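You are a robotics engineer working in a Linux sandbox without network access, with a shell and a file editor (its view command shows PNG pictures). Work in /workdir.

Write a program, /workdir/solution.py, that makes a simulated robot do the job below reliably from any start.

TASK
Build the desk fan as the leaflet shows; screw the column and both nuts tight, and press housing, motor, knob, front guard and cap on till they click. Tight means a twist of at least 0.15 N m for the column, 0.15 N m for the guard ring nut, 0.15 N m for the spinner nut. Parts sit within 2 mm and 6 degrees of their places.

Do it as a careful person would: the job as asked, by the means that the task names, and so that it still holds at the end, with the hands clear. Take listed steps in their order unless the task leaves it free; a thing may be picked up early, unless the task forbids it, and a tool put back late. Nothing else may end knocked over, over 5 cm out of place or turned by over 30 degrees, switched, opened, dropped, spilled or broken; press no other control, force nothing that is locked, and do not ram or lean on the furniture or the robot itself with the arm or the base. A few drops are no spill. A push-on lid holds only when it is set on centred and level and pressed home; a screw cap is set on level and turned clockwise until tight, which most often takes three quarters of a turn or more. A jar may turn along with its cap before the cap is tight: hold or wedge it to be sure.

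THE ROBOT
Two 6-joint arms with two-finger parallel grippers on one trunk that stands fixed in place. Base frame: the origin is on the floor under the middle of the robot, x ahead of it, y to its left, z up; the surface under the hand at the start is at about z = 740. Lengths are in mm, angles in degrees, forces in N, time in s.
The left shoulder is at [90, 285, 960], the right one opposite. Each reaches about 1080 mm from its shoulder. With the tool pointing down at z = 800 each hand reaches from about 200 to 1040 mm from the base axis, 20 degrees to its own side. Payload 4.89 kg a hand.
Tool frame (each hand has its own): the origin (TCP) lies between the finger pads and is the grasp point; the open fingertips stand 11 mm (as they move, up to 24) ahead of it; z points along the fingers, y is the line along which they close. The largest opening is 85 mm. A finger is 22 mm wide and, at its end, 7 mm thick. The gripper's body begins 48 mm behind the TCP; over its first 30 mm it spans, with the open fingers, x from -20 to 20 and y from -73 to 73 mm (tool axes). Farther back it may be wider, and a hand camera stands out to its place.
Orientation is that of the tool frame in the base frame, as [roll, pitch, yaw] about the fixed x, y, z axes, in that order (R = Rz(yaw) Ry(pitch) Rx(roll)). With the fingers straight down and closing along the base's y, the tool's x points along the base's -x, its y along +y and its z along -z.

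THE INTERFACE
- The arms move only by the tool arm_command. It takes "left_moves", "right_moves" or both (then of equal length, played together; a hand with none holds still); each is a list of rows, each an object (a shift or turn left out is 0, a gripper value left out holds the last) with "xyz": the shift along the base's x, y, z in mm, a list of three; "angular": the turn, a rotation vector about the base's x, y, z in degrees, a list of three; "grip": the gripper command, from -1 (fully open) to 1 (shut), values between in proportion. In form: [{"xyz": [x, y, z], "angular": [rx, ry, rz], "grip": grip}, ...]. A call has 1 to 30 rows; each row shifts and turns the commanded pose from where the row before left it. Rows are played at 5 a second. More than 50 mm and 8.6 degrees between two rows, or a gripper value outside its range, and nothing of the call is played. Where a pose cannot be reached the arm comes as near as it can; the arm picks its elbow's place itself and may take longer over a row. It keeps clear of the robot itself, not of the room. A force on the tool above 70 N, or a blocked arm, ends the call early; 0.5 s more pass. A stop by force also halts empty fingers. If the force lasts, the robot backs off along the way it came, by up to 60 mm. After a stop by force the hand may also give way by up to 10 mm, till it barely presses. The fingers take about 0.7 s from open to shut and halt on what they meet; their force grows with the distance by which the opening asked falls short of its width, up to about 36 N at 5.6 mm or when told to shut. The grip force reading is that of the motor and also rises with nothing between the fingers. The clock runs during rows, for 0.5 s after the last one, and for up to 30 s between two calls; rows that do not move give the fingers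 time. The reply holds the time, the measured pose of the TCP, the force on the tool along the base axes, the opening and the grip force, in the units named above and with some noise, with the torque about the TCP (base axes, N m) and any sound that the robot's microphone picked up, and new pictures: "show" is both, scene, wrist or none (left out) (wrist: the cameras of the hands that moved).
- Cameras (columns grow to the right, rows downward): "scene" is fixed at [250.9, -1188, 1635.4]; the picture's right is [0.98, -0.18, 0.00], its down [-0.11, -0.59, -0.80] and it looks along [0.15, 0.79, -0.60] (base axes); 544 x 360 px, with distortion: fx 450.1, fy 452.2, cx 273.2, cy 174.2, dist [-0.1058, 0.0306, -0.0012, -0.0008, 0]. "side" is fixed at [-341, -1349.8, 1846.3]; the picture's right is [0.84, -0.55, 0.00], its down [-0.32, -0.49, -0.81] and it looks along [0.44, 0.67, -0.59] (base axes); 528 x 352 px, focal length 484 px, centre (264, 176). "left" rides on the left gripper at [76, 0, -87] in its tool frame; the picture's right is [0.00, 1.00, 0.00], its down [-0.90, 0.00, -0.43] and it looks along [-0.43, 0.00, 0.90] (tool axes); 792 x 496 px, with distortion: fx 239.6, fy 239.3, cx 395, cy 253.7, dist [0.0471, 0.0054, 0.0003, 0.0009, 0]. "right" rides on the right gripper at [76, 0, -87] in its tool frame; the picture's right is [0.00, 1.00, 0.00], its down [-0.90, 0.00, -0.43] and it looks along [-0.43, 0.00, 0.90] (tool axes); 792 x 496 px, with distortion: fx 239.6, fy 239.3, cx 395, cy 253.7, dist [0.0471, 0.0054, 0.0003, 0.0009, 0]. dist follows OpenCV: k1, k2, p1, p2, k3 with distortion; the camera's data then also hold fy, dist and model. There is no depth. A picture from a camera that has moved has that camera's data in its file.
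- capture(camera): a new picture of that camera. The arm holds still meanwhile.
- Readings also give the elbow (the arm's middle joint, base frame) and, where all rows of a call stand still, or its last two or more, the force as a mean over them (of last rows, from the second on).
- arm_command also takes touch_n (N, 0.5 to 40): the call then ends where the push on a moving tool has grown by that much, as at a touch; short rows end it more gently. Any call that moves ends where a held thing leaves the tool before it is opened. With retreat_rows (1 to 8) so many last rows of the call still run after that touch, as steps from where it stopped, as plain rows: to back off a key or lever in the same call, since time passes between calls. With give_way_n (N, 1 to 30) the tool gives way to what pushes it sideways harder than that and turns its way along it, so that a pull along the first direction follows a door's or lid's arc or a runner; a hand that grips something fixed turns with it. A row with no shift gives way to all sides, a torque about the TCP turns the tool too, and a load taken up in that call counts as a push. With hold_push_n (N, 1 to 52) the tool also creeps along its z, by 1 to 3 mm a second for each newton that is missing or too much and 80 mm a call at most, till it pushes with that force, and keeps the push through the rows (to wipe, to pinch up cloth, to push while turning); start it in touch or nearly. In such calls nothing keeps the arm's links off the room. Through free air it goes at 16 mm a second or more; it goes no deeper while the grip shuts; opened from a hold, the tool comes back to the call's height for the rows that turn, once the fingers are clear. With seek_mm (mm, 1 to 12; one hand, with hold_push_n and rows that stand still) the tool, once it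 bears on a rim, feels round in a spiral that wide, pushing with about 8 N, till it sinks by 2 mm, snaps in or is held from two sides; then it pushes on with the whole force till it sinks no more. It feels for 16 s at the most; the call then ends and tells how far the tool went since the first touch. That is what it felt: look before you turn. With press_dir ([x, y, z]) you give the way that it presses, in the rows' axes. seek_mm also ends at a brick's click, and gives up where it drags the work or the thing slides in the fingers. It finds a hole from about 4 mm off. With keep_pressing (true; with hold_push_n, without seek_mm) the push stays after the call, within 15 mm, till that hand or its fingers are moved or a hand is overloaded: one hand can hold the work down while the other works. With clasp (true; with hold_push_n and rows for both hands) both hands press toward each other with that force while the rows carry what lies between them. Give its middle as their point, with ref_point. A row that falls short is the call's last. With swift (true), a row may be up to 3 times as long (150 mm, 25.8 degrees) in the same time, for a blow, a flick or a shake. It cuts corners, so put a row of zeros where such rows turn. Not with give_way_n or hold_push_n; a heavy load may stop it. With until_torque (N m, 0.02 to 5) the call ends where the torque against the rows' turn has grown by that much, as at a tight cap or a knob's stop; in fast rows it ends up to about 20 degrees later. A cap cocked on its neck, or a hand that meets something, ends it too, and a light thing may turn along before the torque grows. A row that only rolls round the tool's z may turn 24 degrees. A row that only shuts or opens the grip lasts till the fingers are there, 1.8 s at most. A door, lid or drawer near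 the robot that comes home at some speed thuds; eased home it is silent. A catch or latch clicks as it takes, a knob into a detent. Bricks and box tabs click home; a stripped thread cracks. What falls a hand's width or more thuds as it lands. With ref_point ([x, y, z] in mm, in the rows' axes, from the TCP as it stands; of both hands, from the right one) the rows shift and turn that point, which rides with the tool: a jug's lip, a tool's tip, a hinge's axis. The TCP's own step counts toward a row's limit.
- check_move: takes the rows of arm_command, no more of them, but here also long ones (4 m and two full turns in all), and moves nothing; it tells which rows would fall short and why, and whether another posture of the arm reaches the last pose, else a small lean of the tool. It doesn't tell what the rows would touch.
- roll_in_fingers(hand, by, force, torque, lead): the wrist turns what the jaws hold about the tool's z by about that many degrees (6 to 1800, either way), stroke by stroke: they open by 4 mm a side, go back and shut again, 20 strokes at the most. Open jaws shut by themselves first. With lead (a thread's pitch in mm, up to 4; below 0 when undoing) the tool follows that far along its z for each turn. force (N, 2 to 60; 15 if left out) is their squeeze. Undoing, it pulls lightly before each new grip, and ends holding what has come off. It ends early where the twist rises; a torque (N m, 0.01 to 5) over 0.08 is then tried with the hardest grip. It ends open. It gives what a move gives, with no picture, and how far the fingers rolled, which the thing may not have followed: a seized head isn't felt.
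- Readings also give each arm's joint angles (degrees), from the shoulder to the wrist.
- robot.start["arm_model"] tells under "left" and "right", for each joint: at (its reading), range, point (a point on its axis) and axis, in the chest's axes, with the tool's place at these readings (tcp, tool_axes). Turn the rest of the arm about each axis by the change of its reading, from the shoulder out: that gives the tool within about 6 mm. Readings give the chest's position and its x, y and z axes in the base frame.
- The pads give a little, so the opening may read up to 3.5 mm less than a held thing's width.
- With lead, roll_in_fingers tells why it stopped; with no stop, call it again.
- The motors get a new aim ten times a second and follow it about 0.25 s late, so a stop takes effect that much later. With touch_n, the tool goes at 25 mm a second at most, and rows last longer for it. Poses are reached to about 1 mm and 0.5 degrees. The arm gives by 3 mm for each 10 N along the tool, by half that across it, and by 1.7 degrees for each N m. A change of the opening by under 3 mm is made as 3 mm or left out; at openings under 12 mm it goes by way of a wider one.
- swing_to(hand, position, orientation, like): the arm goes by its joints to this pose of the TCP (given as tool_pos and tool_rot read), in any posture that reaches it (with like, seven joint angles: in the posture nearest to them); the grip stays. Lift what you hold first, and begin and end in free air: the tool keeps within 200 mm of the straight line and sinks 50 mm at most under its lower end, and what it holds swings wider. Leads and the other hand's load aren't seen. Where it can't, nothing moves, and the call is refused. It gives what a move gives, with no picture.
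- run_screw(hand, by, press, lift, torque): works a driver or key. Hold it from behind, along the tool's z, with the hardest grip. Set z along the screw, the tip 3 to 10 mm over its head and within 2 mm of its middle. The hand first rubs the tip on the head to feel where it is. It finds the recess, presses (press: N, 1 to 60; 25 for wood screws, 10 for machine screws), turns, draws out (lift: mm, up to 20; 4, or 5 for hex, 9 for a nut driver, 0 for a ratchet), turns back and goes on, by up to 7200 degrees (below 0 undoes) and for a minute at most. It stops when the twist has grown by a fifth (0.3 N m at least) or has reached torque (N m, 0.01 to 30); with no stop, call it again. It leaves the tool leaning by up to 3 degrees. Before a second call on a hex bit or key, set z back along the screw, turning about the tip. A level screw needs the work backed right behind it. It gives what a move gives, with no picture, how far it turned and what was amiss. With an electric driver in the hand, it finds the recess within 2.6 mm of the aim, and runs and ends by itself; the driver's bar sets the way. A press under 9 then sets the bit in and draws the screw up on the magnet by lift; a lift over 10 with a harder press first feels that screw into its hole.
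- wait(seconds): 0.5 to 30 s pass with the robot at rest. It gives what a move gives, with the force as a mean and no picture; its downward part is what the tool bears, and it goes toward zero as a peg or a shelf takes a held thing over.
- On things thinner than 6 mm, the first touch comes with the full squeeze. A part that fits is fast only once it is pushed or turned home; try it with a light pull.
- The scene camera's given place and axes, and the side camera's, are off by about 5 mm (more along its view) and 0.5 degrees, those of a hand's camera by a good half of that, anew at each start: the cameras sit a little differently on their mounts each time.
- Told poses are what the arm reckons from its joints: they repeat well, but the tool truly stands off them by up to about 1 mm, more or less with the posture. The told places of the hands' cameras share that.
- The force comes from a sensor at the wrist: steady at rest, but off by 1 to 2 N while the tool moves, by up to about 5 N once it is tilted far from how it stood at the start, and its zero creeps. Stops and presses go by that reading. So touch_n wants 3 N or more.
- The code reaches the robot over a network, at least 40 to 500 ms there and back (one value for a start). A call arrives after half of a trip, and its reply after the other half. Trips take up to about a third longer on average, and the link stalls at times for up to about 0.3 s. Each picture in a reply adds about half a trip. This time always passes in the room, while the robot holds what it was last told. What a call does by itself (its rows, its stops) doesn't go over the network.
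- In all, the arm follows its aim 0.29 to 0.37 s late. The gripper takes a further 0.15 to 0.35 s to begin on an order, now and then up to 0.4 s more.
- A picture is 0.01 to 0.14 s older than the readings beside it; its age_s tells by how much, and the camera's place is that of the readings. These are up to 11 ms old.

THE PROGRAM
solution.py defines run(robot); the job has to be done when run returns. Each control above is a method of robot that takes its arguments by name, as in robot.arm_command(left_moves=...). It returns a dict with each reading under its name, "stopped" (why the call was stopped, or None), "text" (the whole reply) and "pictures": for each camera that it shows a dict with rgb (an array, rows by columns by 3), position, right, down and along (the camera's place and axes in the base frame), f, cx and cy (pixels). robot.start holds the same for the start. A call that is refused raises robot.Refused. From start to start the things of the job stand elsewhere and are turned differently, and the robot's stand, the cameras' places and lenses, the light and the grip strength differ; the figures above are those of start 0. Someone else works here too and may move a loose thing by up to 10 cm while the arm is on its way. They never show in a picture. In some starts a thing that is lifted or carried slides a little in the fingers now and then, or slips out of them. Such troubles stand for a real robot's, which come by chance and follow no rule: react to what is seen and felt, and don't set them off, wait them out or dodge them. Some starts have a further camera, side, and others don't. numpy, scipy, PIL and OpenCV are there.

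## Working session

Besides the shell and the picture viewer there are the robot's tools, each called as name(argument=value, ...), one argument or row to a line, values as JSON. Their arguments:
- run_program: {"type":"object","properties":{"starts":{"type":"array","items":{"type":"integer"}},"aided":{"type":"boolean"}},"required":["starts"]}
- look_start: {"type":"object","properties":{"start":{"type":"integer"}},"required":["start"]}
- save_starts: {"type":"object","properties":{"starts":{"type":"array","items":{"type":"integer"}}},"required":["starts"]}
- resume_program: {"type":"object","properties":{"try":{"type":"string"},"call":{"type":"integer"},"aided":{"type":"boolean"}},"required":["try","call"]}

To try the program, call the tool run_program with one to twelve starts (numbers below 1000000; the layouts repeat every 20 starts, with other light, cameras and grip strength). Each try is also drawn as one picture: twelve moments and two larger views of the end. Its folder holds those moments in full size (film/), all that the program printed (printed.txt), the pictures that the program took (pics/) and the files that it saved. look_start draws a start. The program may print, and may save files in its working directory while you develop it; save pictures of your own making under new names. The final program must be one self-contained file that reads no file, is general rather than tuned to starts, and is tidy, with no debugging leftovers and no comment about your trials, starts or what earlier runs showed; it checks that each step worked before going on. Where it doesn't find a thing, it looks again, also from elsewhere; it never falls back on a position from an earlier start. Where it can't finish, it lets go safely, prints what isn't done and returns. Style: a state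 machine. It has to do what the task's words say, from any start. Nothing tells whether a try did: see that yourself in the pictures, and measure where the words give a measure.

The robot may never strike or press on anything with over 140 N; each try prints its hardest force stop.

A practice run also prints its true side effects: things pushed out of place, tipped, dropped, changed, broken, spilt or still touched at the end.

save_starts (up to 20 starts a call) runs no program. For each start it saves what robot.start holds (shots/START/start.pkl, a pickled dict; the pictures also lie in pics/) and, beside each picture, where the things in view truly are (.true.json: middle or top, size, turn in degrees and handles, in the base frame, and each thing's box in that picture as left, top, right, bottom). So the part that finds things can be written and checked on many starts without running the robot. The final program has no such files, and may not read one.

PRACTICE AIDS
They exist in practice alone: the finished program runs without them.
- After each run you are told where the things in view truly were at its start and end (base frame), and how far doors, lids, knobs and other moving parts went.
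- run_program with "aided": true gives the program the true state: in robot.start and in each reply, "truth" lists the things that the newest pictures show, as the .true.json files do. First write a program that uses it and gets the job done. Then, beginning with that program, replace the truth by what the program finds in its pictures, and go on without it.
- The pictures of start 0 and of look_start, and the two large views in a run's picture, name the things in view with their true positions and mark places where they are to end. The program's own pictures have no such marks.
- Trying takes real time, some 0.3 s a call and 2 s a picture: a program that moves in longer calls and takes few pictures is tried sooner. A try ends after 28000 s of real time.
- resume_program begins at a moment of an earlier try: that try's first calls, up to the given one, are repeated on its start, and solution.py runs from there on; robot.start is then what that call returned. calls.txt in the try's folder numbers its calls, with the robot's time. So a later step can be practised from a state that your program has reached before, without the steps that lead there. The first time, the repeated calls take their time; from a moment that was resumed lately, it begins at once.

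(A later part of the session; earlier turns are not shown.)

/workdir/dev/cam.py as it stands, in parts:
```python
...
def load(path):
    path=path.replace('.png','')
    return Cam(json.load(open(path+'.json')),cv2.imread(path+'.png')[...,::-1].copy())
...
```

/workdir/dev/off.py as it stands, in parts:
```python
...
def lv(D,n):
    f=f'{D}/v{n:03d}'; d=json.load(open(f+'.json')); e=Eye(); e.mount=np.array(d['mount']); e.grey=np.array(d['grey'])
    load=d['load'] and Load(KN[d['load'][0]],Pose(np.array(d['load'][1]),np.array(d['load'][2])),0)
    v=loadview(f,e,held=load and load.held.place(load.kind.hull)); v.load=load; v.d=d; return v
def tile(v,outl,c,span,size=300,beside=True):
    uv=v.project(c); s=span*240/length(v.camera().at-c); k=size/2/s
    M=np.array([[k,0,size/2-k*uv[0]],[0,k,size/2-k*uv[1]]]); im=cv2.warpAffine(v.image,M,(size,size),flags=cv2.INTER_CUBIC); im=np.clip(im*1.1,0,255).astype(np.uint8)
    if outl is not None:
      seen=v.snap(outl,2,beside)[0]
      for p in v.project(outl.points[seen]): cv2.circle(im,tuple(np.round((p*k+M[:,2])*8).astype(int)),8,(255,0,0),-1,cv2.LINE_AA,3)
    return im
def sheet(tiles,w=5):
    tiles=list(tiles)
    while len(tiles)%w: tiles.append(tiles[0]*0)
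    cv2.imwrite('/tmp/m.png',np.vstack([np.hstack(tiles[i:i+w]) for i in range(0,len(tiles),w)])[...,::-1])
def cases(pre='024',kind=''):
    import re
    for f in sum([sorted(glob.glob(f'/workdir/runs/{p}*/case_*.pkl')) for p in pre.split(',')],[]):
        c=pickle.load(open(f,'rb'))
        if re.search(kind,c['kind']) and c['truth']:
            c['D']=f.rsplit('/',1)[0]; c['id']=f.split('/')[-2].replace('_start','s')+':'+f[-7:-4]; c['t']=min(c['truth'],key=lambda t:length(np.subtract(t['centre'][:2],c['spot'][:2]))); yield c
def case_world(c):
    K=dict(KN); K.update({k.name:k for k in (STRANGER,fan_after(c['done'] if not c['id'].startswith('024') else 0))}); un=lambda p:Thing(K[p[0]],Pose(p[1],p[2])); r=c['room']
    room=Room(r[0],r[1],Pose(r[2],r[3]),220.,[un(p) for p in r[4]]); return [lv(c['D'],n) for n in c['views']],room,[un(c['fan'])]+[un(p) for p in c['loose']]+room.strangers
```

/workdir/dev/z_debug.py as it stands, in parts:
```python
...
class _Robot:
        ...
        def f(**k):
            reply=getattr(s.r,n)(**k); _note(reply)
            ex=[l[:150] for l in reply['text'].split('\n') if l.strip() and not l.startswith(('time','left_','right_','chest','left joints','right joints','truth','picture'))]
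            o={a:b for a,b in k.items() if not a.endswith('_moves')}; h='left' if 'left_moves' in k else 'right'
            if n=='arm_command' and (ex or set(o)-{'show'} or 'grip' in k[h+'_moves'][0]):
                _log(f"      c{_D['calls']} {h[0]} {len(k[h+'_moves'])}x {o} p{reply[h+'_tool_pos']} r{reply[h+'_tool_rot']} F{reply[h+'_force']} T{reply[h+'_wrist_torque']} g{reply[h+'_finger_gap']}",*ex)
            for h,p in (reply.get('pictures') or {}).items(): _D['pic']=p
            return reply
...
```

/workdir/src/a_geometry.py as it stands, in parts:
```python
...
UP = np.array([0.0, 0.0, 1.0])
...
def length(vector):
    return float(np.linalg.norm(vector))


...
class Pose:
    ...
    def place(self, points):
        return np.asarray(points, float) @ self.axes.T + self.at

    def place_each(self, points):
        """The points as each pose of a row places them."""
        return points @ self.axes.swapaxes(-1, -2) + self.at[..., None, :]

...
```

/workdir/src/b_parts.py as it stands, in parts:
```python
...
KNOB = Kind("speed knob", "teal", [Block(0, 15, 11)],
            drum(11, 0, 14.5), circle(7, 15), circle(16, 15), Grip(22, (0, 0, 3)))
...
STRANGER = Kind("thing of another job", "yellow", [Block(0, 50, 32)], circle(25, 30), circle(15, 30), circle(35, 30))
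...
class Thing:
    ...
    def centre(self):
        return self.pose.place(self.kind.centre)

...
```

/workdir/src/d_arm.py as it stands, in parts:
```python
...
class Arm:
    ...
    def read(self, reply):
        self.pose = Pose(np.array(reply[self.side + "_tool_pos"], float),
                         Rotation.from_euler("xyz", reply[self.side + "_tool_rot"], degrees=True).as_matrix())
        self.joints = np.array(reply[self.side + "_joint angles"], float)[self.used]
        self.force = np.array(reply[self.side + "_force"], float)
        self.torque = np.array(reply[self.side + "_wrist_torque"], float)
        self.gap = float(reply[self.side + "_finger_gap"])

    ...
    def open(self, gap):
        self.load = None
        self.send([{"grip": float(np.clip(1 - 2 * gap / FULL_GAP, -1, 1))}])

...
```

```bash
cd /workdir; cat dev/z_debug.py dev/off.py dev/cs.py dev/h_drops.py dev/build.sh dev/sum.sh dev/lg.sh
```

```text
# ---- development only
import json as _json, pickle as _pickle, time as _time, os as _os, sys as _sys, glob as _glob, traceback as _tb
_D=dict(n=0,t=0,calls=0,truth={})
_TN={'fan':'desk fan base','motor':'desk fan motor'}
def _r(v,k=1): return np.round(np.asarray(v,float),k).tolist()
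def _log(*a):
    with open('log.txt','a') as f: print(*a,file=f)
def _note(reply):
    _D['t']=reply.get('time',_D['t']); _D['calls']+=1
    if 'truth' in reply and reply.get('pictures'):
        for n in {t['name'] for t in reply['truth']}: _D['truth'][n]=[dict(t,seen=_D['n']+1) for t in reply['truth'] if t['name']==n]
def _truth(name,at):
    c=_D['truth'].get(_TN.get(name,name))
    return c and min(c,key=lambda t:length(np.subtract(t['centre'][:2],at[:2])))
def _true(name,at):
    t=_truth(name,at)
    return f"err {_r(at-t['centre'])} tyaw {t['yaw']} tilt {t['tilt']} foot {t['foot_top_z'][0]}" if t else ''
class _Robot:
    def __init__(s,r): s.r=r; s.start=r.start; s.Refused=r.Refused
    def __getattr__(s,n):
        def f(**k):
            reply=getattr(s.r,n)(**k); _note(reply)
            ex=[l[:150] for l in reply['text'].split('\n') if l.strip() and not l.startswith(('time','left_','right_','chest','left joints','right joints','truth','picture'))]
            o={a:b for a,b in k.items() if not a.endswith('_moves')}; h='left' if 'left_moves' in k else 'right'
            if n=='arm_command' and (ex or set(o)-{'show'} or 'grip' in k[h+'_moves'][0]):
                _log(f"      c{_D['calls']} {h[0]} {len(k[h+'_moves'])}x {o} p{reply[h+'_tool_pos']} r{reply[h+'_tool_rot']} F{reply[h+'_force']} T{reply[h+'_wrist_torque']} g{reply[h+'_finger_gap']}",*ex)
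            for h,p in (reply.get('pictures') or {}).items(): _D['pic']=p
            return reply
        return f
_look=Arm.look
def look(self):
    v=_look(self); _D['n']+=1; v.name=f"v{_D['n']:03d}"; v.n=_D['n']
    cv2.imwrite(v.name+'.png',_D['pic']['rgb'][...,::-1],[cv2.IMWRITE_PNG_COMPRESSION,1]); d={k:(x.tolist() if hasattr(x,'tolist') else x) for k,x in _D['pic'].items() if k!='rgb'}
    d.update(tool_at=v.tool.at.tolist(),tool_axes=v.tool.axes.tolist(),gap=v.gap,side=self.side,mount=self.eye.mount.tolist(),grey=self.eye.grey.tolist(),load=self.load and [self.load.kind.name,self.load.held.at.tolist(),self.load.held.axes.tolist()],done=_D['job'].done,truth=_D['truth'])
    _json.dump(d,open(v.name+'.json','w')); return v
Arm.look=look
_locate=locate
def locate(view,thing,*a):
    f=_locate(view,thing,*a); g=f or thing; ft=fit_outline([view],g.kind.outline,g.pose,(1.5,))
    _log(f"    {view.name} locate {thing.kind.name} {'ok' if f else 'NONE'} at {_r(g.middle[:2])} yaw {rotation_vector(g.pose.axes)[2]:.1f} moved {length(g.middle-thing.middle):.1f} sup {ft.support:.2f} sight {ft.in_sight:.2f} col {colour_share(view,g,g.kind.filled):.2f}/{colour_share(view,g,g.kind.empty):.2f}",_true(thing.kind.name,g.centre))
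    return f
_hs=has_slid
def has_slid(a,view):
    self=_D['job']; arm=self.plan.arm; f=_hs(a,view); fan=self.bench.fan; ft=fit_outline([view],fan.kind.outline,fan.pose)
    _log(f"    {view.name} inhand slid {f} gap {arm.gap}",_true(arm.load.kind.name,(arm.pose@arm.load.held).place(arm.load.kind.centre)),f"fan {ft.in_sight:.2f} {ft.support:.2f} {length(ft.pose.at-fan.pose.at):.1f}"); return f
_cal=Job.calibrate
def calibrate(self,arm): _cal(self,arm); _log('    mount',arm.side,_r(arm.eye.mount,2))
Job.calibrate=calibrate
_ts=Job.take_stock
def take_stock(self,views):
    _ts(self,views); _log('    stock',[(t.kind.name[-6:],int(t.tilt),_r(t.middle[:2],0),round(t.score,2)) for t in self.bench.things()])
Job.take_stock=take_stock
def _pack(t): return (t.kind.name,t.pose.at,t.pose.axes)
def _snap(self):
    b=self.bench; r=b.room
    return dict(done=self.done,eyes=[(a.eye.mount,a.eye.grey) for a in self.arms],room=(r.front,r.left,r.easel.at,r.easel.axes,[_pack(t) for t in r.strangers]),fan=_pack(b.fan),loose=[_pack(t) for t in b.loose])
def _case(views,kind,spot):
    _pickle.dump(dict(_snap(_D['job']),views=[v.n for v in views],kind=kind.name,spot=spot,truth=_D['truth'].get(_TN.get(kind.name,kind.name))),open(f"case_{_D['n']:03d}.pkl",'wb'))
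if 'find_pose' in globals():
    _fp=find_pose
    def find_pose(views,kind,spot,*a):
        _case(views,kind,spot); t0=_time.process_time(); f=_fp(views,kind,spot,*a)
        _log(f"    case_{_D['n']:03d} {kind.name} {len(views)} views spot {_r(spot,0)} cpu {_time.process_time()-t0:.0f}",f"FOUND {_r(f.centre,0)} tilt {f.tilt:.0f} score {f.score:.2f} {_true(kind.name,f.centre)}" if f else f"NONE {_true(kind.name,spot)}"); return f
def _state(name):
    f=getattr(Job,name)
    def g(self):
        if name=='choose': _pickle.dump(_snap(self),open(f"state_{_D['calls']}.pkl",'wb'))
        x=''
        if self.plan and name in('release','press','screw','tighten'): x=f'h {self.height_of_load():.1f} (start {self.step.start} home {self.step.home})'
        if name=='choose' and self.done and self.setbacks+self.moves_aside==0: k=STEPS[self.done-1].kind.name; x='now '+str([(t['centre'],t['tilt']) for t in _D['truth'].get(_TN.get(k,k),[])])
        if name=='pick': p=self.plan; x=f"{p.arm.side} {p.thing.kind.name} tilt {angle_between(-p.pick.axes[:,2],UP):.0f} aside {p.aside and (_r(p.aside.middle,0),int(p.aside.tilt))}"
        _log(f"[{self.done}] {name} c{_D['calls']} t{_D['t']:.0f} real {_time.time()-_D['t0']:.0f} {x}")
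        try: return f(self)
        except Setback as e: _log('  SETBACK',e); raise
    g.__name__=name; setattr(Job,name,g)
for _n in _STATES: _state(_n)
def _make(robot):
    _D['t0']=_time.time(); job=_D['job']=Job(_Robot(robot))
    if _RESUME:
        s=_pickle.load(open(_RESUME,'rb')); job.done=s['done']; job.calibrated=True; K={k.name:k for k in [st.kind for st in STEPS]+[STRANGER,fan_after(job.done)]}
        un=lambda p:Thing(K[p[0]],Pose(p[1],p[2]))
        for a,(m,g) in zip(job.arms,s['eyes']): a.eye.mount,a.eye.grey=m,g
        r=s['room']; job.bench.room=Room(r[0],r[1],Pose(r[2],r[3]),220.,[un(p) for p in r[4]]); job.bench.fan=un(s['fan']); job.bench.loose=[un(p) for p in s['loose']]
        job.set_up=job.choose
    return job
def run(robot): _make(robot).run()
import sys,glob,json,time,pickle; sys.path.insert(0,'/workdir/dev')
import numpy as np,cv2
from lay import layout
src=''.join(open(f).read() for f in sorted(glob.glob('/workdir/src/[a-y]_*.py')))
import types
S=types.ModuleType('S'); sys.modules['S']=S; exec(compile(src,'S','exec'),S.__dict__); globals().update({k:v for k,v in S.__dict__.items() if not k.startswith('__')})
TN={'fan':'desk fan base','motor':'desk fan motor'}; BASE=fan_after(0); KINDS=[BASE]+[s.kind for s in STEPS]
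def loadview(f,eye,gap=85,held=None):
    f=f.replace('.png',''); d=json.load(open(f+'.json')); d['rgb']=cv2.imread(f+'.png')[...,::-1]
    r,dn,al=(np.array(d[k]) for k in ('right','down','along'))
    if 'tool_at' in d: tool=Pose(np.array(d['tool_at']),np.array(d['tool_axes'])); gap=d['gap']
    else:
        x=-0.902*dn-0.431*al; z=-0.431*dn+0.902*al; R=np.c_[x,r,z]; tool=Pose(np.array(d['position'])-R@CAMERA_IN_TOOL,R)
    return View(eye,d,tool,gap,held)
def survey(k):
    D=glob.glob(f'/workdir/runs/01[89]_start{k}')[0]; eyes={h:Eye() for h in SIDES}; V=[]
    for h in SIDES:
        v=[loadview(f,eyes[h]) for f in sorted(glob.glob(f'{D}/sv*_{h}.png'))]; V+=v
    room=Room.seen_in(V); pts=np.array([(room.front+x,y,TABLE) for x in range(30,400,12) for y in range(-450,450,12)],float)
    for e in eyes.values(): e.learn_grey([v for v in V if v.eye is e],pts)
    return eyes,V,room
KN={k.name:k for k in KINDS}
def lv(D,n):
    f=f'{D}/v{n:03d}'; d=json.load(open(f+'.json')); e=Eye(); e.mount=np.array(d['mount']); e.grey=np.array(d['grey'])
    load=d['load'] and Load(KN[d['load'][0]],Pose(np.array(d['load'][1]),np.array(d['load'][2])),0)
    v=loadview(f,e,held=load and load.held.place(load.kind.hull)); v.load=load; v.d=d; return v
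def tile(v,outl,c,span,size=300,beside=True):
    uv=v.project(c); s=span*240/length(v.camera().at-c); k=size/2/s
    M=np.array([[k,0,size/2-k*uv[0]],[0,k,size/2-k*uv[1]]]); im=cv2.warpAffine(v.image,M,(size,size),flags=cv2.INTER_CUBIC); im=np.clip(im*1.1,0,255).astype(np.uint8)
    if outl is not None:
      seen=v.snap(outl,2,beside)[0]
      for p in v.project(outl.points[seen]): cv2.circle(im,tuple(np.round((p*k+M[:,2])*8).astype(int)),8,(255,0,0),-1,cv2.LINE_AA,3)
    return im
def sheet(tiles,w=5):
    tiles=list(tiles)
    while len(tiles)%w: tiles.append(tiles[0]*0)
    cv2.imwrite('/tmp/m.png',np.vstack([np.hstack(tiles[i:i+w]) for i in range(0,len(tiles),w)])[...,::-1])
def cases(pre='024',kind=''):
    import re
    for f in sum([sorted(glob.glob(f'/workdir/runs/{p}*/case_*.pkl')) for p in pre.split(',')],[]):
        c=pickle.load(open(f,'rb'))
        if re.search(kind,c['kind']) and c['truth']:
            c['D']=f.rsplit('/',1)[0]; c['id']=f.split('/')[-2].replace('_start','s')+':'+f[-7:-4]; c['t']=min(c['truth'],key=lambda t:length(np.subtract(t['centre'][:2],c['spot'][:2]))); yield c
def case_world(c):
    K=dict(KN); K.update({k.name:k for k in (STRANGER,fan_after(c['done'] if not c['id'].startswith('024') else 0))}); un=lambda p:Thing(K[p[0]],Pose(p[1],p[2])); r=c['room']
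    room=Room(r[0],r[1],Pose(r[2],r[3]),220.,[un(p) for p in r[4]]); return [lv(c['D'],n) for n in c['views']],room,[un(c['fan'])]+[un(p) for p in c['loose']]+room.strangers
from off import *
T=[]
for c in list(cases(sys.argv[1],sys.argv[2]))[:int(os.environ.get('N',8)) if (os:=__import__('os')) else 0]:
    V=[lv(c['D'],n) for n in c['views']]; t=c['t']; print(c['id'],c['kind'],t['tilt'],t['yaw'],t['size'],t['foot_top_z'])
    T+=[tile(v,None,np.array(t['centre']),float(sys.argv[3]),130) for v in (V+V)[:5]]
sheet(T,10)

def run(robot):
    job=_make(robot); job.set_up(); B=job.bench; rng=np.random.default_rng(int(B.fan.middle[0]*7))
    order=[int(k) for k in rng.permutation([0,1,2,3,5,6,7,8,10,12,14])]+[int(rng.choice([4,11])),int(rng.choice([9,13]))]
    onbase=[int(rng.choice([0,2,3,5])),order[-2]]
    for i in order:
        kind=STEPS[i].kind; job.done=i; th=next((t for t in B.loose if t.kind is kind),None); arm=None
        if th is None: continue
        try:
            at=th.centre
            if th.stands:
                arm=job.arms_for(th.middle)[0]; job.make_room_for(arm); arm.open(85)
                th.pose=job.examine(arm,th,0)[0].pose
                G=B.tidying_grasps(th)
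                for g in G: g.cost=rng.uniform(0,30)-angle_between(-g.pick.axes[:,2],UP)*(rng.uniform()*kind.tumbles)
                arm,g=next(B.reachable(G,th,job.arms_for(th.middle)),(None,None))
                if not g: continue
                job.plan=Plan(arm,th,g.load,g.gap,g.pick,None,th); job.pick()
                sp=B.spot_for(arm,arm.load,UP,arm.pose)
                base=B.fan.middle+[*rng.uniform(-35,35,2),0] if i in onbase else sp.middle if sp else th.middle
                goals=[]
                for _ in range(60):
                    lean=rng.uniform(25,60)*-np.sign(g.pick.axes[2,0] or 1) if kind.tumbles else rng.uniform(-15,15)
                    p=fingers_down(base,yaw_of(arm.pose)+rng.uniform(-60,60),-lean if kind.tumbles and g.pick.axes[2,0]*fingers_down(base,0,lean).axes[2,0]>0 else lean)
                    b=hand_at(p,arm.gap,arm.load); p=p.raised(TABLE-(b[:,2]-b[:,3]).min()+(rng.uniform(62,80) if i in onbase else rng.uniform(15,110)))
                    if B.hand_clearance([p],85,arm.load)>3 and B.can_reach(arm,[p,p.raised(30)]): goals.append(p)
                    if len(goals)>3: break
                try: job.travel(arm,goals)
                except Setback as e: _log('  EXP',e)
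                arm.open(85); job.robot.wait(seconds=3); at=arm.pose.at
                job.travel(arm,B.outlooks(arm,at*(1,1,0)+TABLE*UP,yaw_of(arm.pose),280,20)); arm.look()
                t=_truth(kind.name,at); _log('EXP',kind.name,'dropped at',_r(at,0),t['centre'],'tilt',t['tilt'],'seen',t['seen']==_D['n']); at=np.array(t['centre'],float)
                if at[2]<735 or not B.room.holds(at): continue
            else: B.loose.remove(th)
            spot=at*(1,1,0)+[*rng.uniform(-35,35,2),755]
            views=job.look_round(spot); _case(views,kind,spot); _log('EXP case',_D['n'],len(views),_truth(kind.name,at))
            t=_truth(kind.name,at); B.room.strangers.append(Thing(STRANGER,upright(*t['centre'][:2],t['foot_top_z'][1]-50)))
        except Setback as e:
            _log('EXP SETBACK',kind.name,e)
            if arm: arm.open(85); arm.follow([arm.pose.raised(60)])
#!/bin/bash
# build.sh [final | state.pkl]
cd /workdir; cat src/[a-y]_*.py > solution.py
if [ "$1" != final ]; then
  python3 - "$1" <<'P' >> solution.py
import re,sys
s=open('/workdir/src/f_job.py').read(); s=s[s.index('# -- states'):]
print('_STATES=',re.findall(r'def (\w+)\(self\):',s)); print('_RESUME=',repr(sys.argv[1] and '/workdir/'+sys.argv[1]))
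P
  cat dev/z_debug.py >> solution.py
fi
python3 -m py_compile solution.py
#!/bin/bash
# sum.sh prefix : one line per run, with setbacks
for d in /workdir/runs/$1*; do echo "== $(basename $d): $(grep -E '^\[' $d/log.txt | tail -1 | cut -c1-50) | $(tail -1 $d/printed.txt | cut -c1-90)"; awk '/^\[/{s=$1" "$2" "$3} /SETBACK/{print "   ",s,$0}' $d/log.txt | cut -c1-130 | head -${2:-8}; done
#!/bin/bash
# lg.sh dir regex [from-step] [to-step]
awk -v a=${3:-0} -v b=${4:-99} '/^\[/{k=substr($1,2)+0} k>=a&&k<=b' /workdir/runs/$1/log.txt | grep -E "$2" | sed -E "s/^ +//; s/ tilt 0//; s/ r\[[^]]*\]//; s/, /,/g; s/ foot 740.0//; s/stopped in row ([0-9]+) \([a-z]+ hand\): (.{12}).*/stop\1 \2/; s/'//g; s/ real [0-9]+//" | cut -c1-${W:-150}
```

```bash
cd /workdir/dev; python3 - <<'E'
from off import *
for c in cases('024'):
    t=c['t']; print(c['id'],c['kind'][:9],len(c['views']),t['tilt'],t['yaw'],t['foot_top_z'],round(length(np.subtract(t['centre'][:2],c['spot'][:2]))), round(length(np.subtract(t['centre'][:2],c['fan'][1][:2]))),end=' | ')
E
N=8 python3 cs.py 024 'cover|prop|rear|front' 110
```

```text
024s12:031 ballast w 5 90 44.0 [740.0, 796.0] 15 154 | 024s12:040 motor hou 5 74 24.0 [719.0, 808.0] 9 202 | 024s12:047 speed kno 5 180 79.0 [740.0, 755.0] 37 88 | 024s12:054 motor 5 90 115.0 [737.0, 771.0] 5 237 | 024s12:061 guard rin 5 180 -156.0 [740.0, 753.0] 25 385 | 024s12:068 hub cap 5 180 -134.0 [740.0, 753.0] 31 106 | 024s12:078 battery p 5 0 -134.0 [740.0, 762.0] 30 234 | 024s12:085 ballast w 5 0 -17.0 [740.0, 762.0] 31 322 | 024s12:092 base cove 5 21 -157.0 [738.0, 815.0] 29 50 | 024s12:099 front gua 5 0 -133.0 [740.0, 794.0] 22 487 | 024s14:031 ballast w 5 90 175.0 [740.0, 756.0] 22 427 | 024s14:038 spinner n 5 180 -20.0 [740.0, 758.0] 14 380 | 024s14:045 speed swi 5 90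 13.0 [752.0, 772.0] 23 31 | 024s14:052 ballast w 5 90 -7.0 [740.0, 756.0] 44 231 | 024s14:059 guard rin 5 90 137.0 [734.0, 794.0] 27 237 | 024s14:066 motor 5 90 1.0 [738.0, 770.0] 31 75 | 024s14:073 speed kno 5 90 -67.0 [736.0, 766.0] 43 312 | 024s14:080 hub cap 5 180 -46.0 [740.0, 753.0] 26 155 | 024s14:089 motor hou 5 0 -92.0 [740.0, 800.0] 18 153 | 024s14:094 column 5 90 -175.0 [740.0, 768.0] 24 346 | 024s14:101 propeller 5 15 5.0 [729.0, 792.0] 27 90 | 024s14:108 rear guar 5 0 -10.0 [740.0, 780.0] 34 480 | 024s6:031 hub cap 5 180 -108.0 [740.0, 753.0] 37 156 | 024s6:036 motor 5 90 -69.0 [740.0, 768.0] 63 236 | 024s6:043 battery p 5 180 -145.0 [740.0, 762.0] 44 159 | 024s6:050 speed kno 5 68 61.0 [747.0, 776.0] 38 22 | 024s6:057 ballast w 5 90 -36.0 [740.0, 756.0] 13 139 | 024s6:064 guard rin 5 180 179.0 [740.0, 753.0] 26 246 | 024s6:072 column 5 90 -131.0 [735.0, 773.0] 19 231 | 024s6:079 motor hou 5 75 -173.0 [717.0, 809.0] 27 250 | 024s6:086 spinner n 5 180 -71.0 [740.0, 758.0] 20 241 | 024s6:093 speed swi 5 90 -105.0 [740.0, 760.0] 39 341 | 024s6:100 propeller 5 17 142.0 [728.0, 798.0] 9 79 | 024s6:107 front gua 5 0 -56.0 [740.0, 794.0] 14 451 | 024s7:031 motor hou 5 103 -173.0 [731.0, 809.0] 34 67 | 024s7:038 speed swi 5 90 -33.0 [740.0, 760.0] 23 161 | 024s7:045 guard rin 5 14 -113.0 [737.0, 767.0] 22 269 | 024s7:052 spinner n 5 180 96.0 [740.0, 758.0] 31 395 | 024s7:057 column 5 90 177.0 [740.0, 768.0] 34 385 | 024s7:064 hub cap 5 180 -179.0 [740.0, 753.0] 33 181 | 024s7:071 battery p 5 90 -39.0 [740.0, 760.0] 36 281 | 024s7:078 ballast w 5 0 19.0 [740.0, 762.0] 18 123 | 024s7:085 ballast w 5 90 -155.0 [740.0, 756.0] 23 275 | 024s7:092 motor 5 90 -148.0 [735.0, 773.0] 20 243 | 024s7:099 speed kno 5 90 -16.0 [736.0, 766.0] 15 119 | 024s7:106 base cove 5 0 -96.0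 [754.0, 784.0] 19 2 | 024s7:114 rear guar 5 0 -132.0 [740.0, 780.0] 30 484 | 024s8:031 motor 5 90 5.0 [738.0, 770.0] 29 133 | 024s8:038 ballast w 5 90 43.0 [740.0, 756.0] 15 149 | 024s8:046 speed kno 5 0 90.0 [740.0, 755.0] 35 117 | 024s8:053 guard rin 5 0 -42.0 [740.0, 753.0] 33 280 | 024s8:060 speed swi 5 90 115.0 [740.0, 760.0] 17 253 | 024s8:067 motor hou 5 73 -178.0 [717.0, 809.0] 32 139 | 024s8:076 hub cap 5 180 89.0 [740.0, 753.0] 21 217 | 024s8:083 spinner n 5 180 128.0 [740.0, 758.0] 43 346 | 024s8:090 ballast w 5 90 -159.0 [740.0, 796.0] 35 151 | 024s8:097 propeller 5 28 69.0 [732.0, 822.0] 22 47 | 024s8:104 rear guar 5 0 -129.0 [740.0, 780.0] 32 389 | 024s12:092 base cover 21 -157.0 [124.0, 124.0, 30.0] [738.0, 815.0]
024s12:099 front guard 0 -133.0 [149.0, 149.0, 54.0] [740.0, 794.0]
024s14:101 propeller 15 5.0 [114.0, 112.0, 24.0] [729.0, 792.0]
024s14:108 rear guard 0 -10.0 [148.0, 148.0, 40.0] [740.0, 780.0]
024s6:100 propeller 17 142.0 [114.0, 112.0, 24.0] [728.0, 798.0]
024s6:107 front guard 0 -56.0 [149.0, 149.0, 54.0] [740.0, 794.0]
024s7:106 base cover 0 -96.0 [124.0, 124.0, 30.0] [754.0, 784.0]
024s7:114 rear guard 0 -132.0 [148.0, 148.0, 40.0] [740.0, 780.0]
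```

View /tmp/m.png

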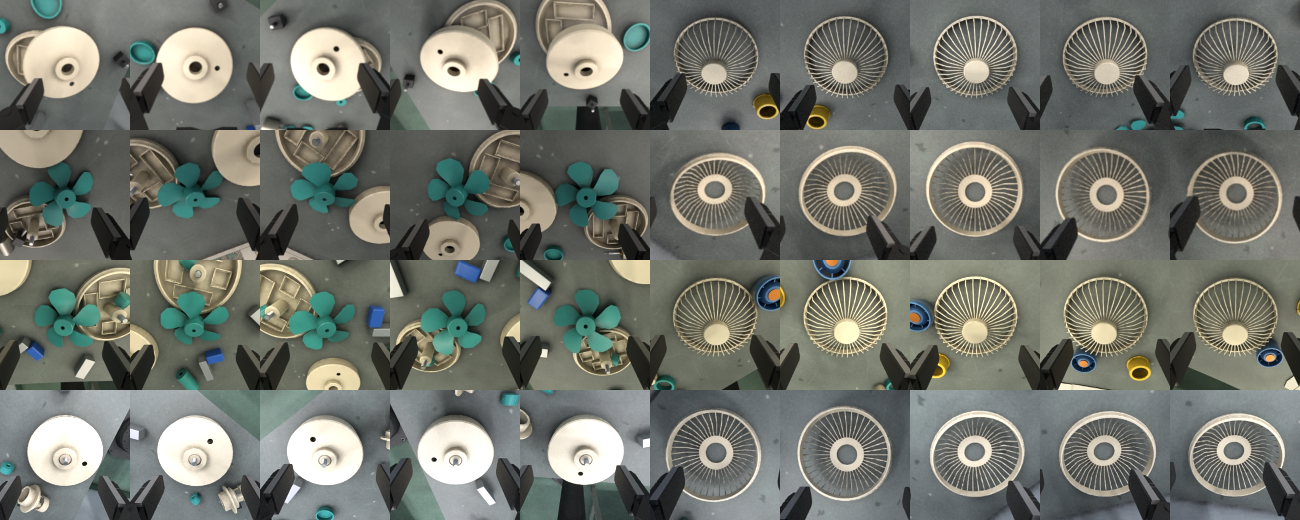

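```bash
cd /workdir/dev; python3 - <<'E'
from off import *
C={c['id']:c for c in cases('024')}; T=[]
for i,ks,sp in (('024s12:040',(0,1,2,3,4),42),('024s6:079',(0,1,2,3,4),42),('024s14:066',(1,2),48),('024s14:073',(1,2),24),('024s14:038',(1,),24),('024s12:068',(1,),32),('024s12:047',(1,),24),('024s14:059',(1,2),36),('024s7:038',(1,),30)):
    c=C[i]
    for k in ks: T.append(tile(lv(c['D'],c['views'][k]),None,np.array(c['t']['centre']),sp,240))
sheet(T,5)
E
```

```text
(no output)
```

View /tmp/m.png

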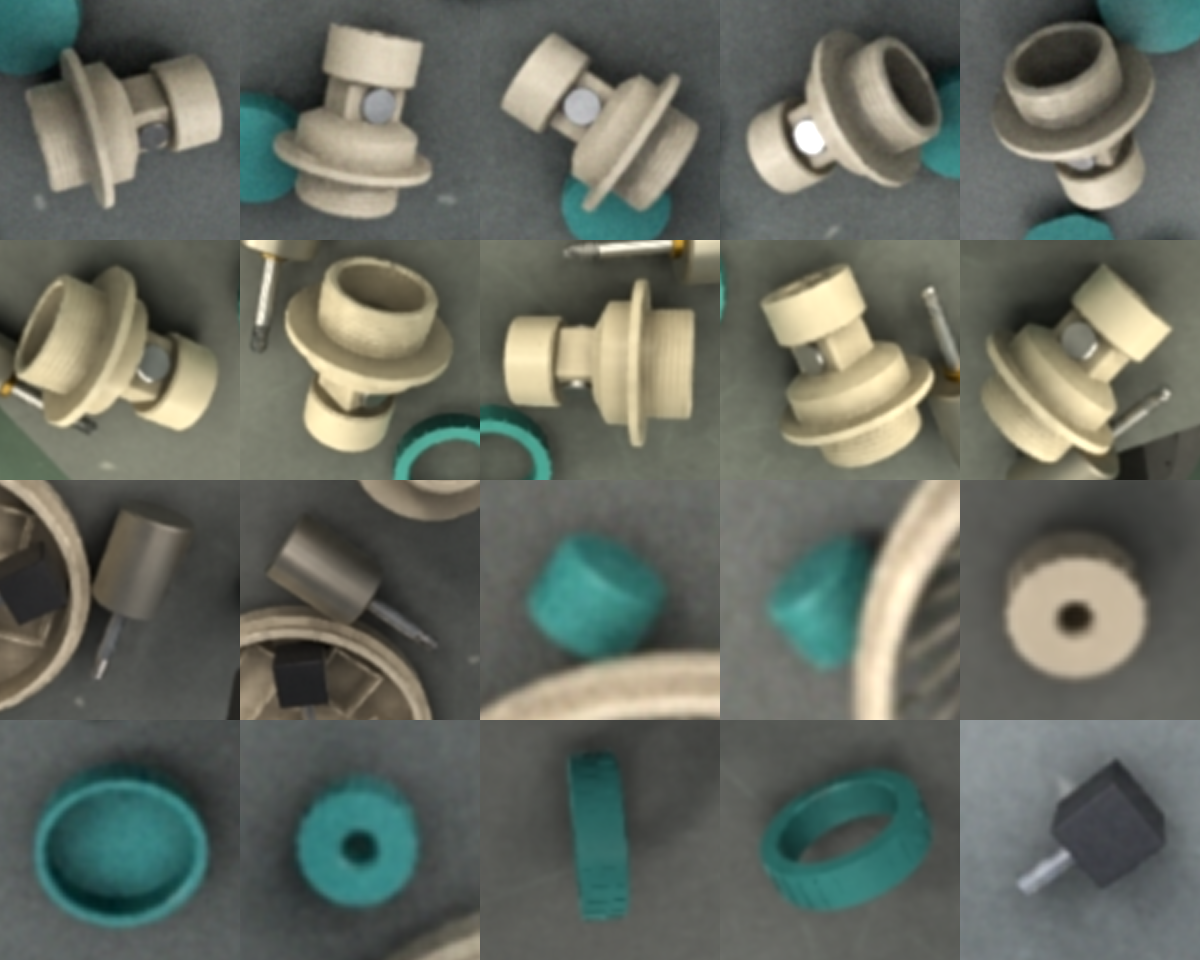

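```bash
cd /workdir; python3 - <<'E'
p='src/c_whereabouts.py'; s=open(p).read()
s=s.replace("    return np.searchsorted(np.cumsum(weights), (np.arange(count) * 0.618034 + 0.3) % 1 * weights.sum())","    sums = np.cumsum(weights, dtype=float)\n    return np.searchsorted(sums, (np.arange(count) * (5 ** 0.5 - 1) / 2 + 0.3) % 1 * sums[-1])")
open(p,'w').write(s)
E
cd dev; export OMP_NUM_THREADS=1 OPENBLAS_NUM_THREADS=1; time python3 fp.py 024 . 
```

```text
ok  024s12:031  weight s0.64 e[0,0,1] t89/90 4s | ok  024s12:085  weight s0.68 e[-1,0,0] t0/0 S 4s | ok  024s14:031  weight s0.74 e[-1,0,0] t88/90 3s | ok  024s14:052  weight s0.74 e[0,1,0] t83/90 3s | ok  024s6:057  weight s0.73 e[0,0,0] t89/90 3s | ok  024s7:078  weight s0.66 e[1,1,0] t0/0 S 3s | ok  024s7:085  weight s0.68 e[1,1,0] t89/90 3s | ok  024s8:038  weight s0.68 e[2,0,0] t82/90 3s | BAD 024s8:090  weight s0.73 e[-63,-45,-21] t89/90 4s | ok  024s12:092 e cover s0.82 e[0,0,0] t21/21 4s | ok  024s7:106 e cover s0.81 e[1,1,-1] t1/0 4s | ok  024s12:078 ry pack s0.56 e[0,0,0] t0/0 S 3s | ok  024s6:043 ry pack s0.62 e[0,1,0] t0/0 S 3s | ok  024s7:071 ry pack s0.44 e[0,1,0] t87/90 3s | ok  024s14:094 column s0.60 e[0,0,0] t91/90 4s | ok  024s6:072 column s0.66 e[0,0,0] t90/90 4s | ok  024s7:057 column s0.65 e[1,1,0] t91/90 3s | ok  024s12:099 t guard s0.46 e[0,0,0] t0/0 S 4s | ok  024s6:107 t guard s0.42 e[0,0,0] t0/0 S 4s | ok  024s12:061 ing nut s0.88 e[0,-1,0] t0/0 S 3s | ok  024s14:059 ing nut s0.66 e[-2,0,0] t90/90 3s | ok  024s6:064 ing nut s0.89 e[0,0,0] t0/0 S 3s | ok  024s7:045 ing nut s0.80 e[1,-1,0] t13/14 3s | ok  024s8:053 ing nut s0.91 e[0,0,0] t0/0 S 3s | ok  024s12:068 hub cap s0.71 e[0,0,0] t179/180 3s | ok  024s14:080 hub cap s0.64 e[0,1,0] t180/180 3s | ok  024s6:031 hub cap s0.70 e[1,1,0] t178/180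 3s | ok  024s7:064 hub cap s0.70 e[1,0,0] t180/180 3s | ok  024s8:076 hub cap s0.65 e[0,0,0] t178/180 3s | ok  024s12:054 motor s0.38 e[1,0,0] t91/90 4s | ok  024s14:066 motor s0.43 e[-2,1,0] t88/90 4s | ok  024s6:036 motor s0.38 e[0,-1,0] t89/90 4s | ok  024s7:092 motor s0.39 e[0,-1,0] t90/90 3s | ok  024s8:031 motor s0.41 e[0,1,1] t87/90 3s | ok  024s12:040 housing s0.54 e[0,-1,-1] t73/74 6s | ok  024s14:089 housing s0.69 e[-1,0,0] t0/0 S 6s | ok  024s6:079 housing s0.54 e[1,0,0] t74/75 3s | ok  024s7:031 housing s0.44 e[0,-1,1] t102/103 3s | ok  024s8:067 housing s0.60 e[0,0,1] t72/73 3s | ok  024s14:101 opeller s0.49 e[-2,-2,1] t11/15 3s | ok  024s6:100 opeller s0.53 e[2,2,-1] t12/17 3s | ok  024s8:097 opeller s0.50 e[1,-1,-1] t28/28 3s | ok  024s14:108 r guard s0.62 e[0,-1,0] t0/0 S 4s | ok  024s7:114 r guard s0.63 e[0,1,0] t0/0 S 3s | ok  024s8:104 r guard s0.56 e[1,-1,0] t0/0 S 4s | ok  024s12:047 ed knob s0.87 e[0,0,0] t179/180 3s | BAD 024s14:073 ed knob s0.30 e[-98,61,5] t98/90 3s | ok  024s6:050 ed knob s0.53 e[0,1,-1] t71/68 3s | ok  024s7:099 ed knob s0.60 e[0,1,0] t91/90 3s | ok  024s8:046 ed knob s0.75 e[0,-1,0] t0/0 S 3s | ok  024s14:045  switch s0.38 e[-1,-2,0] t86/90 4s | ok  024s6:093  switch s0.41 e[-1,0,1] t88/90 3s | ok  024s7:038  switch s0.40 e[0,1,1] t89/90 3s | ok  024s8:060  switch s0.42 e[0,0,1] t89/90 3s | ok  024s14:038 ner nut s0.82 e[-2,0,1] t179/180 3s | ok  024s6:086 ner nut s0.81 e[1,0,1] t178/180 3s | ok  024s7:052 ner nut s0.78 e[0,-1,0] t178/180 2s | ok  024s8:083 ner nut s0.79 e[0,0,1] t178/180 2s
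real	1m44.198s
user	3m15.608s
sys	0m8.115s
```

```bash
cd /workdir/dev; export OMP_NUM_THREADS=1 OPENBLAS_NUM_THREADS=1; python3 - <<'E'
from off import *
c=[c for c in cases('024') if c['id']=='024s14:073'][0]; V,room,things=case_world(c); t=np.array(c['t']['centre']); print(t,c['spot'],[(x.kind.name,x.centre.round()) for x in things if length(x.centre-t)<150])
near=[x for x in things if length((x.centre-c['spot'])[:2])<230 and x.kind is not STRANGER]
SS=[Sight(v,c['spot'],KNOB,near) for v in V]
T=[tile(v,None,t,90,240) for v in V]
for s in SS:
    m=s.maps[2]; im=np.dstack([np.hypot(m[...,0],m[...,1])*300,m[...,2]*255,(m[...,3]-120)*1.2]).clip(0,255).astype(np.uint8); T.append(cv2.resize(im,(240,240),interpolation=cv2.INTER_AREA))
sheet(T,5)
E
```

```text
[727. 254. 751.] [702.30259345 288.83471532 755.        ] [('base cover', array([666., 135., 755.])), ('column', array([602., 309., 754.])), ('rear guard', array([748., 329., 760.]))]
```

View /tmp/m.png

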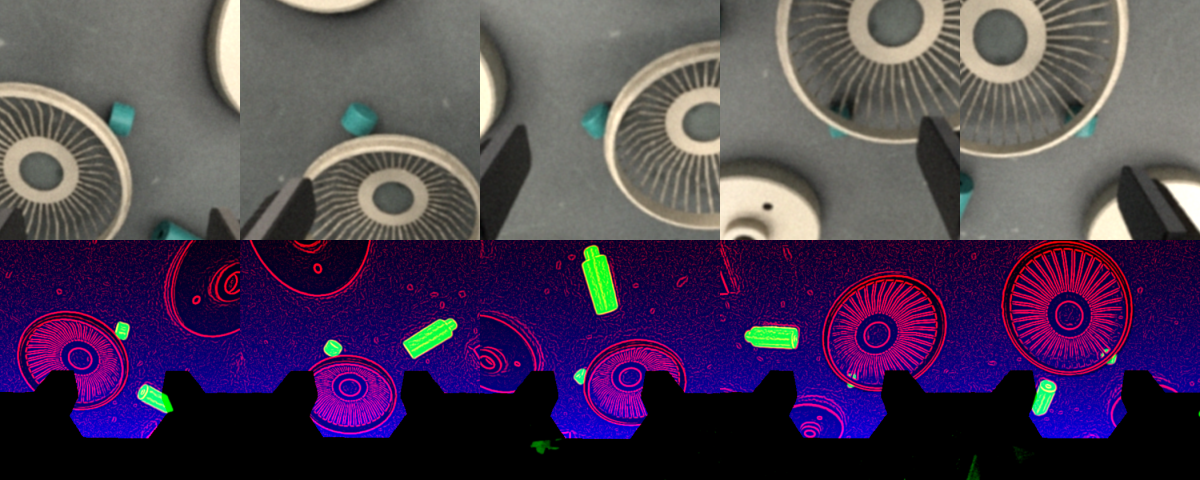

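```bash
cd /workdir; python3 - <<'E'
p='src/c_whereabouts.py'; s=open(p).read()
a=s.index('def distinct'); b=s.index('def find_pose')
s=s[:a]+'''def distinct(poses, scores, kind, count):
    """So many of the best poses, all different and not all in one place."""
    order = np.argsort(-scores)[:8000]
    ends = poses[order].place_each(kind.centre + 15 * np.array([(0, 0, 0), UP, (0, bool(kind.period), 0)]))
    chosen, scores = [], scores[order] + 1e-6
    while scores.any() and len(chosen) < count:
        best = np.argmax(scores)
        gaps = np.linalg.norm(ends - ends[best], axis=-1)
        scores = scores * (gaps.max(1) > 5) * 0.3 ** ((gaps[:, 0] < 35) / count)
        chosen.append(order[best])
    return poses[chosen]


'''+s[b:]
s=s.replace("distinct(poses[np.argsort(-likeness(sights, poses, 0, 24))[:4000]], kind, 300)","distinct(poses, likeness(sights, poses, 0, 24), kind, 400)")
s=s.replace("distinct(refined(sights, poses, 0, 32, (3, 3, 2, 2), 12, dice)[0], kind, 50)","distinct(*refined(sights, poses, 0, 32, (3, 3, 2, 2), 12, dice), kind, 80)")
s=s.replace("distinct(refined(sights, poses, 1, 64, (2, 2, 1.5, 1, 1), 16, dice)[0], kind, 8)","distinct(*refined(sights, poses, 1, 64, (2, 2, 1.5, 1, 1), 16, dice), kind, 10)")
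s=s.replace("distinct(refined(sights, poses, 1, 64, (1.5, 1, 1), 12, dice)[0], kind, 10)","distinct(*refined(sights, poses, 1, 64, (1.5, 1, 1), 12, dice), kind, 14)")
s=s.replace("for k in (0, 1) for roll","for k in range(3) for roll")
s=s.replace("(1, 0.7, 0.7, 0.5, 0.5, 0.3, 0.3), 30","(1, 1, 0.7, 0.7, 0.7, 0.5, 0.5, 0.3, 0.3), 30")
open(p,'w').write(s)
p='dev/fp.py'; s=open(p).read()
s=s.replace("    tt=t['tilt'];","""    if os.environ.get('NEG'):
        tr=json.load(open(f"{c['D']}/v{c['views'][-1]:03d}.json"))['truth'].get(TN.get(kind.name,kind.name),[]); real=any(length(f.centre-x['centre'])<6 for x in tr)
        return f"{kind.name[-7:]} {f.score:.2f}{'R' if real else ''}",[draw(v,f,1.8*np.hypot(kind.reach,kind.height/2),130) for v in (V+V)[:5]]*(not real and f.score>float(os.environ.get('TH',0.27)))
    tt=t['tilt'];""")
s=s.replace("    print(' | '.join(r[0] for r in R));","    print(' | '.join(sorted(r[0] for r in R) if os.environ.get('NEG') else [r[0] for r in R if os.environ.get('V') or r[0][:2]!='ok']),len(R));")
open(p,'w').write(s)
E
cd dev; export OMP_NUM_THREADS=1 OPENBLAS_NUM_THREADS=1; V=1 python3 fp.py 024 knob; NEG=1 python3 fp.py 024 . 
```

```text
ok  024s12:047 ed knob s0.87 e[0,0,1] t179/180 3s | BAD 024s14:073 ed knob s0.30 e[-98,60,5] t98/90 3s | ok  024s6:050 ed knob s0.54 e[0,1,-1] t72/68 3s | ok  024s7:099 ed knob s0.59 e[0,1,0] t88/90 3s | ok  024s8:046 ed knob s0.75 e[0,-1,0] t0/0 S 3s 5
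 switch 0.11 |  switch 0.11 |  switch 0.12 |  switch 0.16 |  weight 0.26 |  weight 0.31 |  weight 0.32 |  weight 0.32 |  weight 0.73R | 024s14:059 ry pack NONE | 024s14:073 ry pack NONE | 024s6:036 ry pack NONE | 024s6:064 ry pack NONE | 024s7:064 ry pack NONE | 024s7:078 ry pack NONE | column 0.09 | column 0.16 | column 0.17 | e cover 0.12 | ed knob 0.33 | ed knob 0.34R | ed knob 0.63R | housing 0.09 | housing 0.10 | housing 0.13 | hub cap 0.00 | hub cap 0.03 | hub cap 0.05 | hub cap 0.10 | hub cap 0.24 | hub cap 0.26 | hub cap 0.29 | hub cap 0.40 | hub cap 0.44R | ing nut 0.01 | ing nut 0.02 | ing nut 0.07 | ing nut 0.20 | ing nut 0.57R | ing nut 0.65R | motor 0.13 | motor 0.17 | motor 0.20 | motor 0.21 | motor 0.22 | ner nut 0.23 | ner nut 0.25 | ner nut 0.33 | opeller 0.01 | opeller 0.02 | opeller 0.06 | r guard 0.03 | r guard 0.05 | t guard 0.01 | t guard 0.03 | t guard 0.09 | t guard 0.10 | t guard 0.11 58
```

View /tmp/m.png

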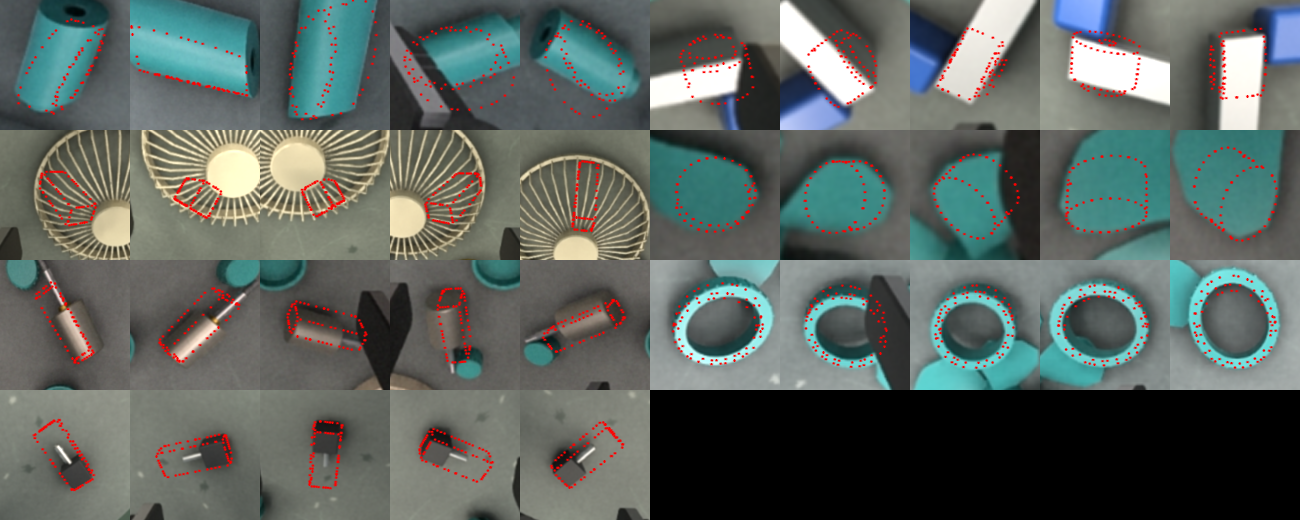

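```bash
cd /workdir; grep -h -B6 "did not close" runs/024_*/log.txt | grep -E "pick|grip|did not| g[0-9]" | sed -E 's/ T\[[^]]*\]//; s/ +/ /g' | cut -c1-170 | head -14
```

```text
[6] pick c211 t460 real 214 left column tilt 45 aside ([513.0, 376.0, 740.0], 0)
 c212 l 1x {} p[587.9, 374.3, 853.4] r[-180.0, -0.2, -180.0] F[-0.2, -0.1, 0.0] g32.3
 c214 l 7x {'touch_n': 5} p[507.7, 365.3, 812.6] r[-179.7, 44.8, -119.8] F[-0.7, -2.3, -0.4] g32.3
 c215 l 1x {} p[507.7, 365.2, 812.7] r[-179.7, 44.8, -119.8] F[-0.9, -2.2, -0.4] g27.5
 c216 l 1x {} p[507.7, 365.2, 812.7] r[-179.7, 44.8, -119.8] F[-1.0, -2.4, -0.5] g36.4
 SETBACK the fingers did not close on the column
EXP SETBACK column the fingers did not close on the column
[6] pick c108 t275 real 138 left column tilt 52 aside ([653.0, 399.0, 740.0], 0)
 c109 l 1x {} p[726.6, 396.3, 852.7] r[-180.0, -0.2, 179.9] F[-0.8, 0.0, 0.2] g32.4
 c111 l 7x {'touch_n': 5} p[641.6, 392.4, 810.5] r[-179.7, 52.3, -150.0] F[-2.1, -0.3, 1.9] g32.4
 c112 l 1x {} p[641.4, 392.4, 810.6] r[-179.7, 52.3, -150.0] F[-2.2, 0.1, 1.6] g27.6
 c113 l 1x {} p[641.4, 392.4, 810.5] r[-179.7, 52.3, -150.0] F[-2.0, -0.4, 2.0] g36.3
 SETBACK the fingers did not close on the column
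EXP SETBACK column the fingers did not close on the column
```

```bash
cd /workdir/dev; sed -i 's/bad=length(e)>3.5 or abs(f.tilt-tt)>9/bad=bool(length(e)>3.5 or abs(f.tilt-tt)>9)/; s/\*(not real and f.score>float(os.environ.get(.TH.,0.27)))/*bool(not real and f.score>float(os.environ.get("TH",0.5)))/' fp.py; export OMP_NUM_THREADS=1 OPENBLAS_NUM_THREADS=1; python3 fp.py 024 . 
```

```text
ight 0.91 | ight 0.98 | ight 1.04 | ight 1.05 | ight 1.03 | ight 0.93 | ight 0.95 | ight 0.96 | BAD 024s8:090  weight s1.03 e[-63,-46,-20] t88/90 | over 1.06 | over 1.05 | pack 1.05 | pack 1.17 | pack 0.83 | lumn 0.92 | lumn 1.01 | lumn 1.00 | uard 1.03 | uard 0.90 |  nut 1.15 |  nut 0.88 |  nut 1.17 |  nut 1.06 |  nut 1.18 |  cap 1.05 |  cap 0.97 |  cap 1.03 |  cap 1.02 |  cap 0.99 | otor 0.91 | otor 1.10 | otor 0.96 | otor 0.98 | otor 1.00 | sing 0.95 | sing 1.21 | sing 0.96 | sing 0.79 | sing 1.04 | ller 0.98 | ller 1.10 | ller 0.98 | uard 0.93 | uard 0.95 | uard 0.85 | knob 1.32 | knob 0.46 | BAD 024s6:050 ed knob s0.72 e[0,1,-1] t109/68 | knob 0.91 | knob 1.14 | itch 0.91 | itch 0.98 | itch 0.98 | itch 1.02 |  nut 1.09 |  nut 1.08 |  nut 1.04 |  nut 1.03 58
```

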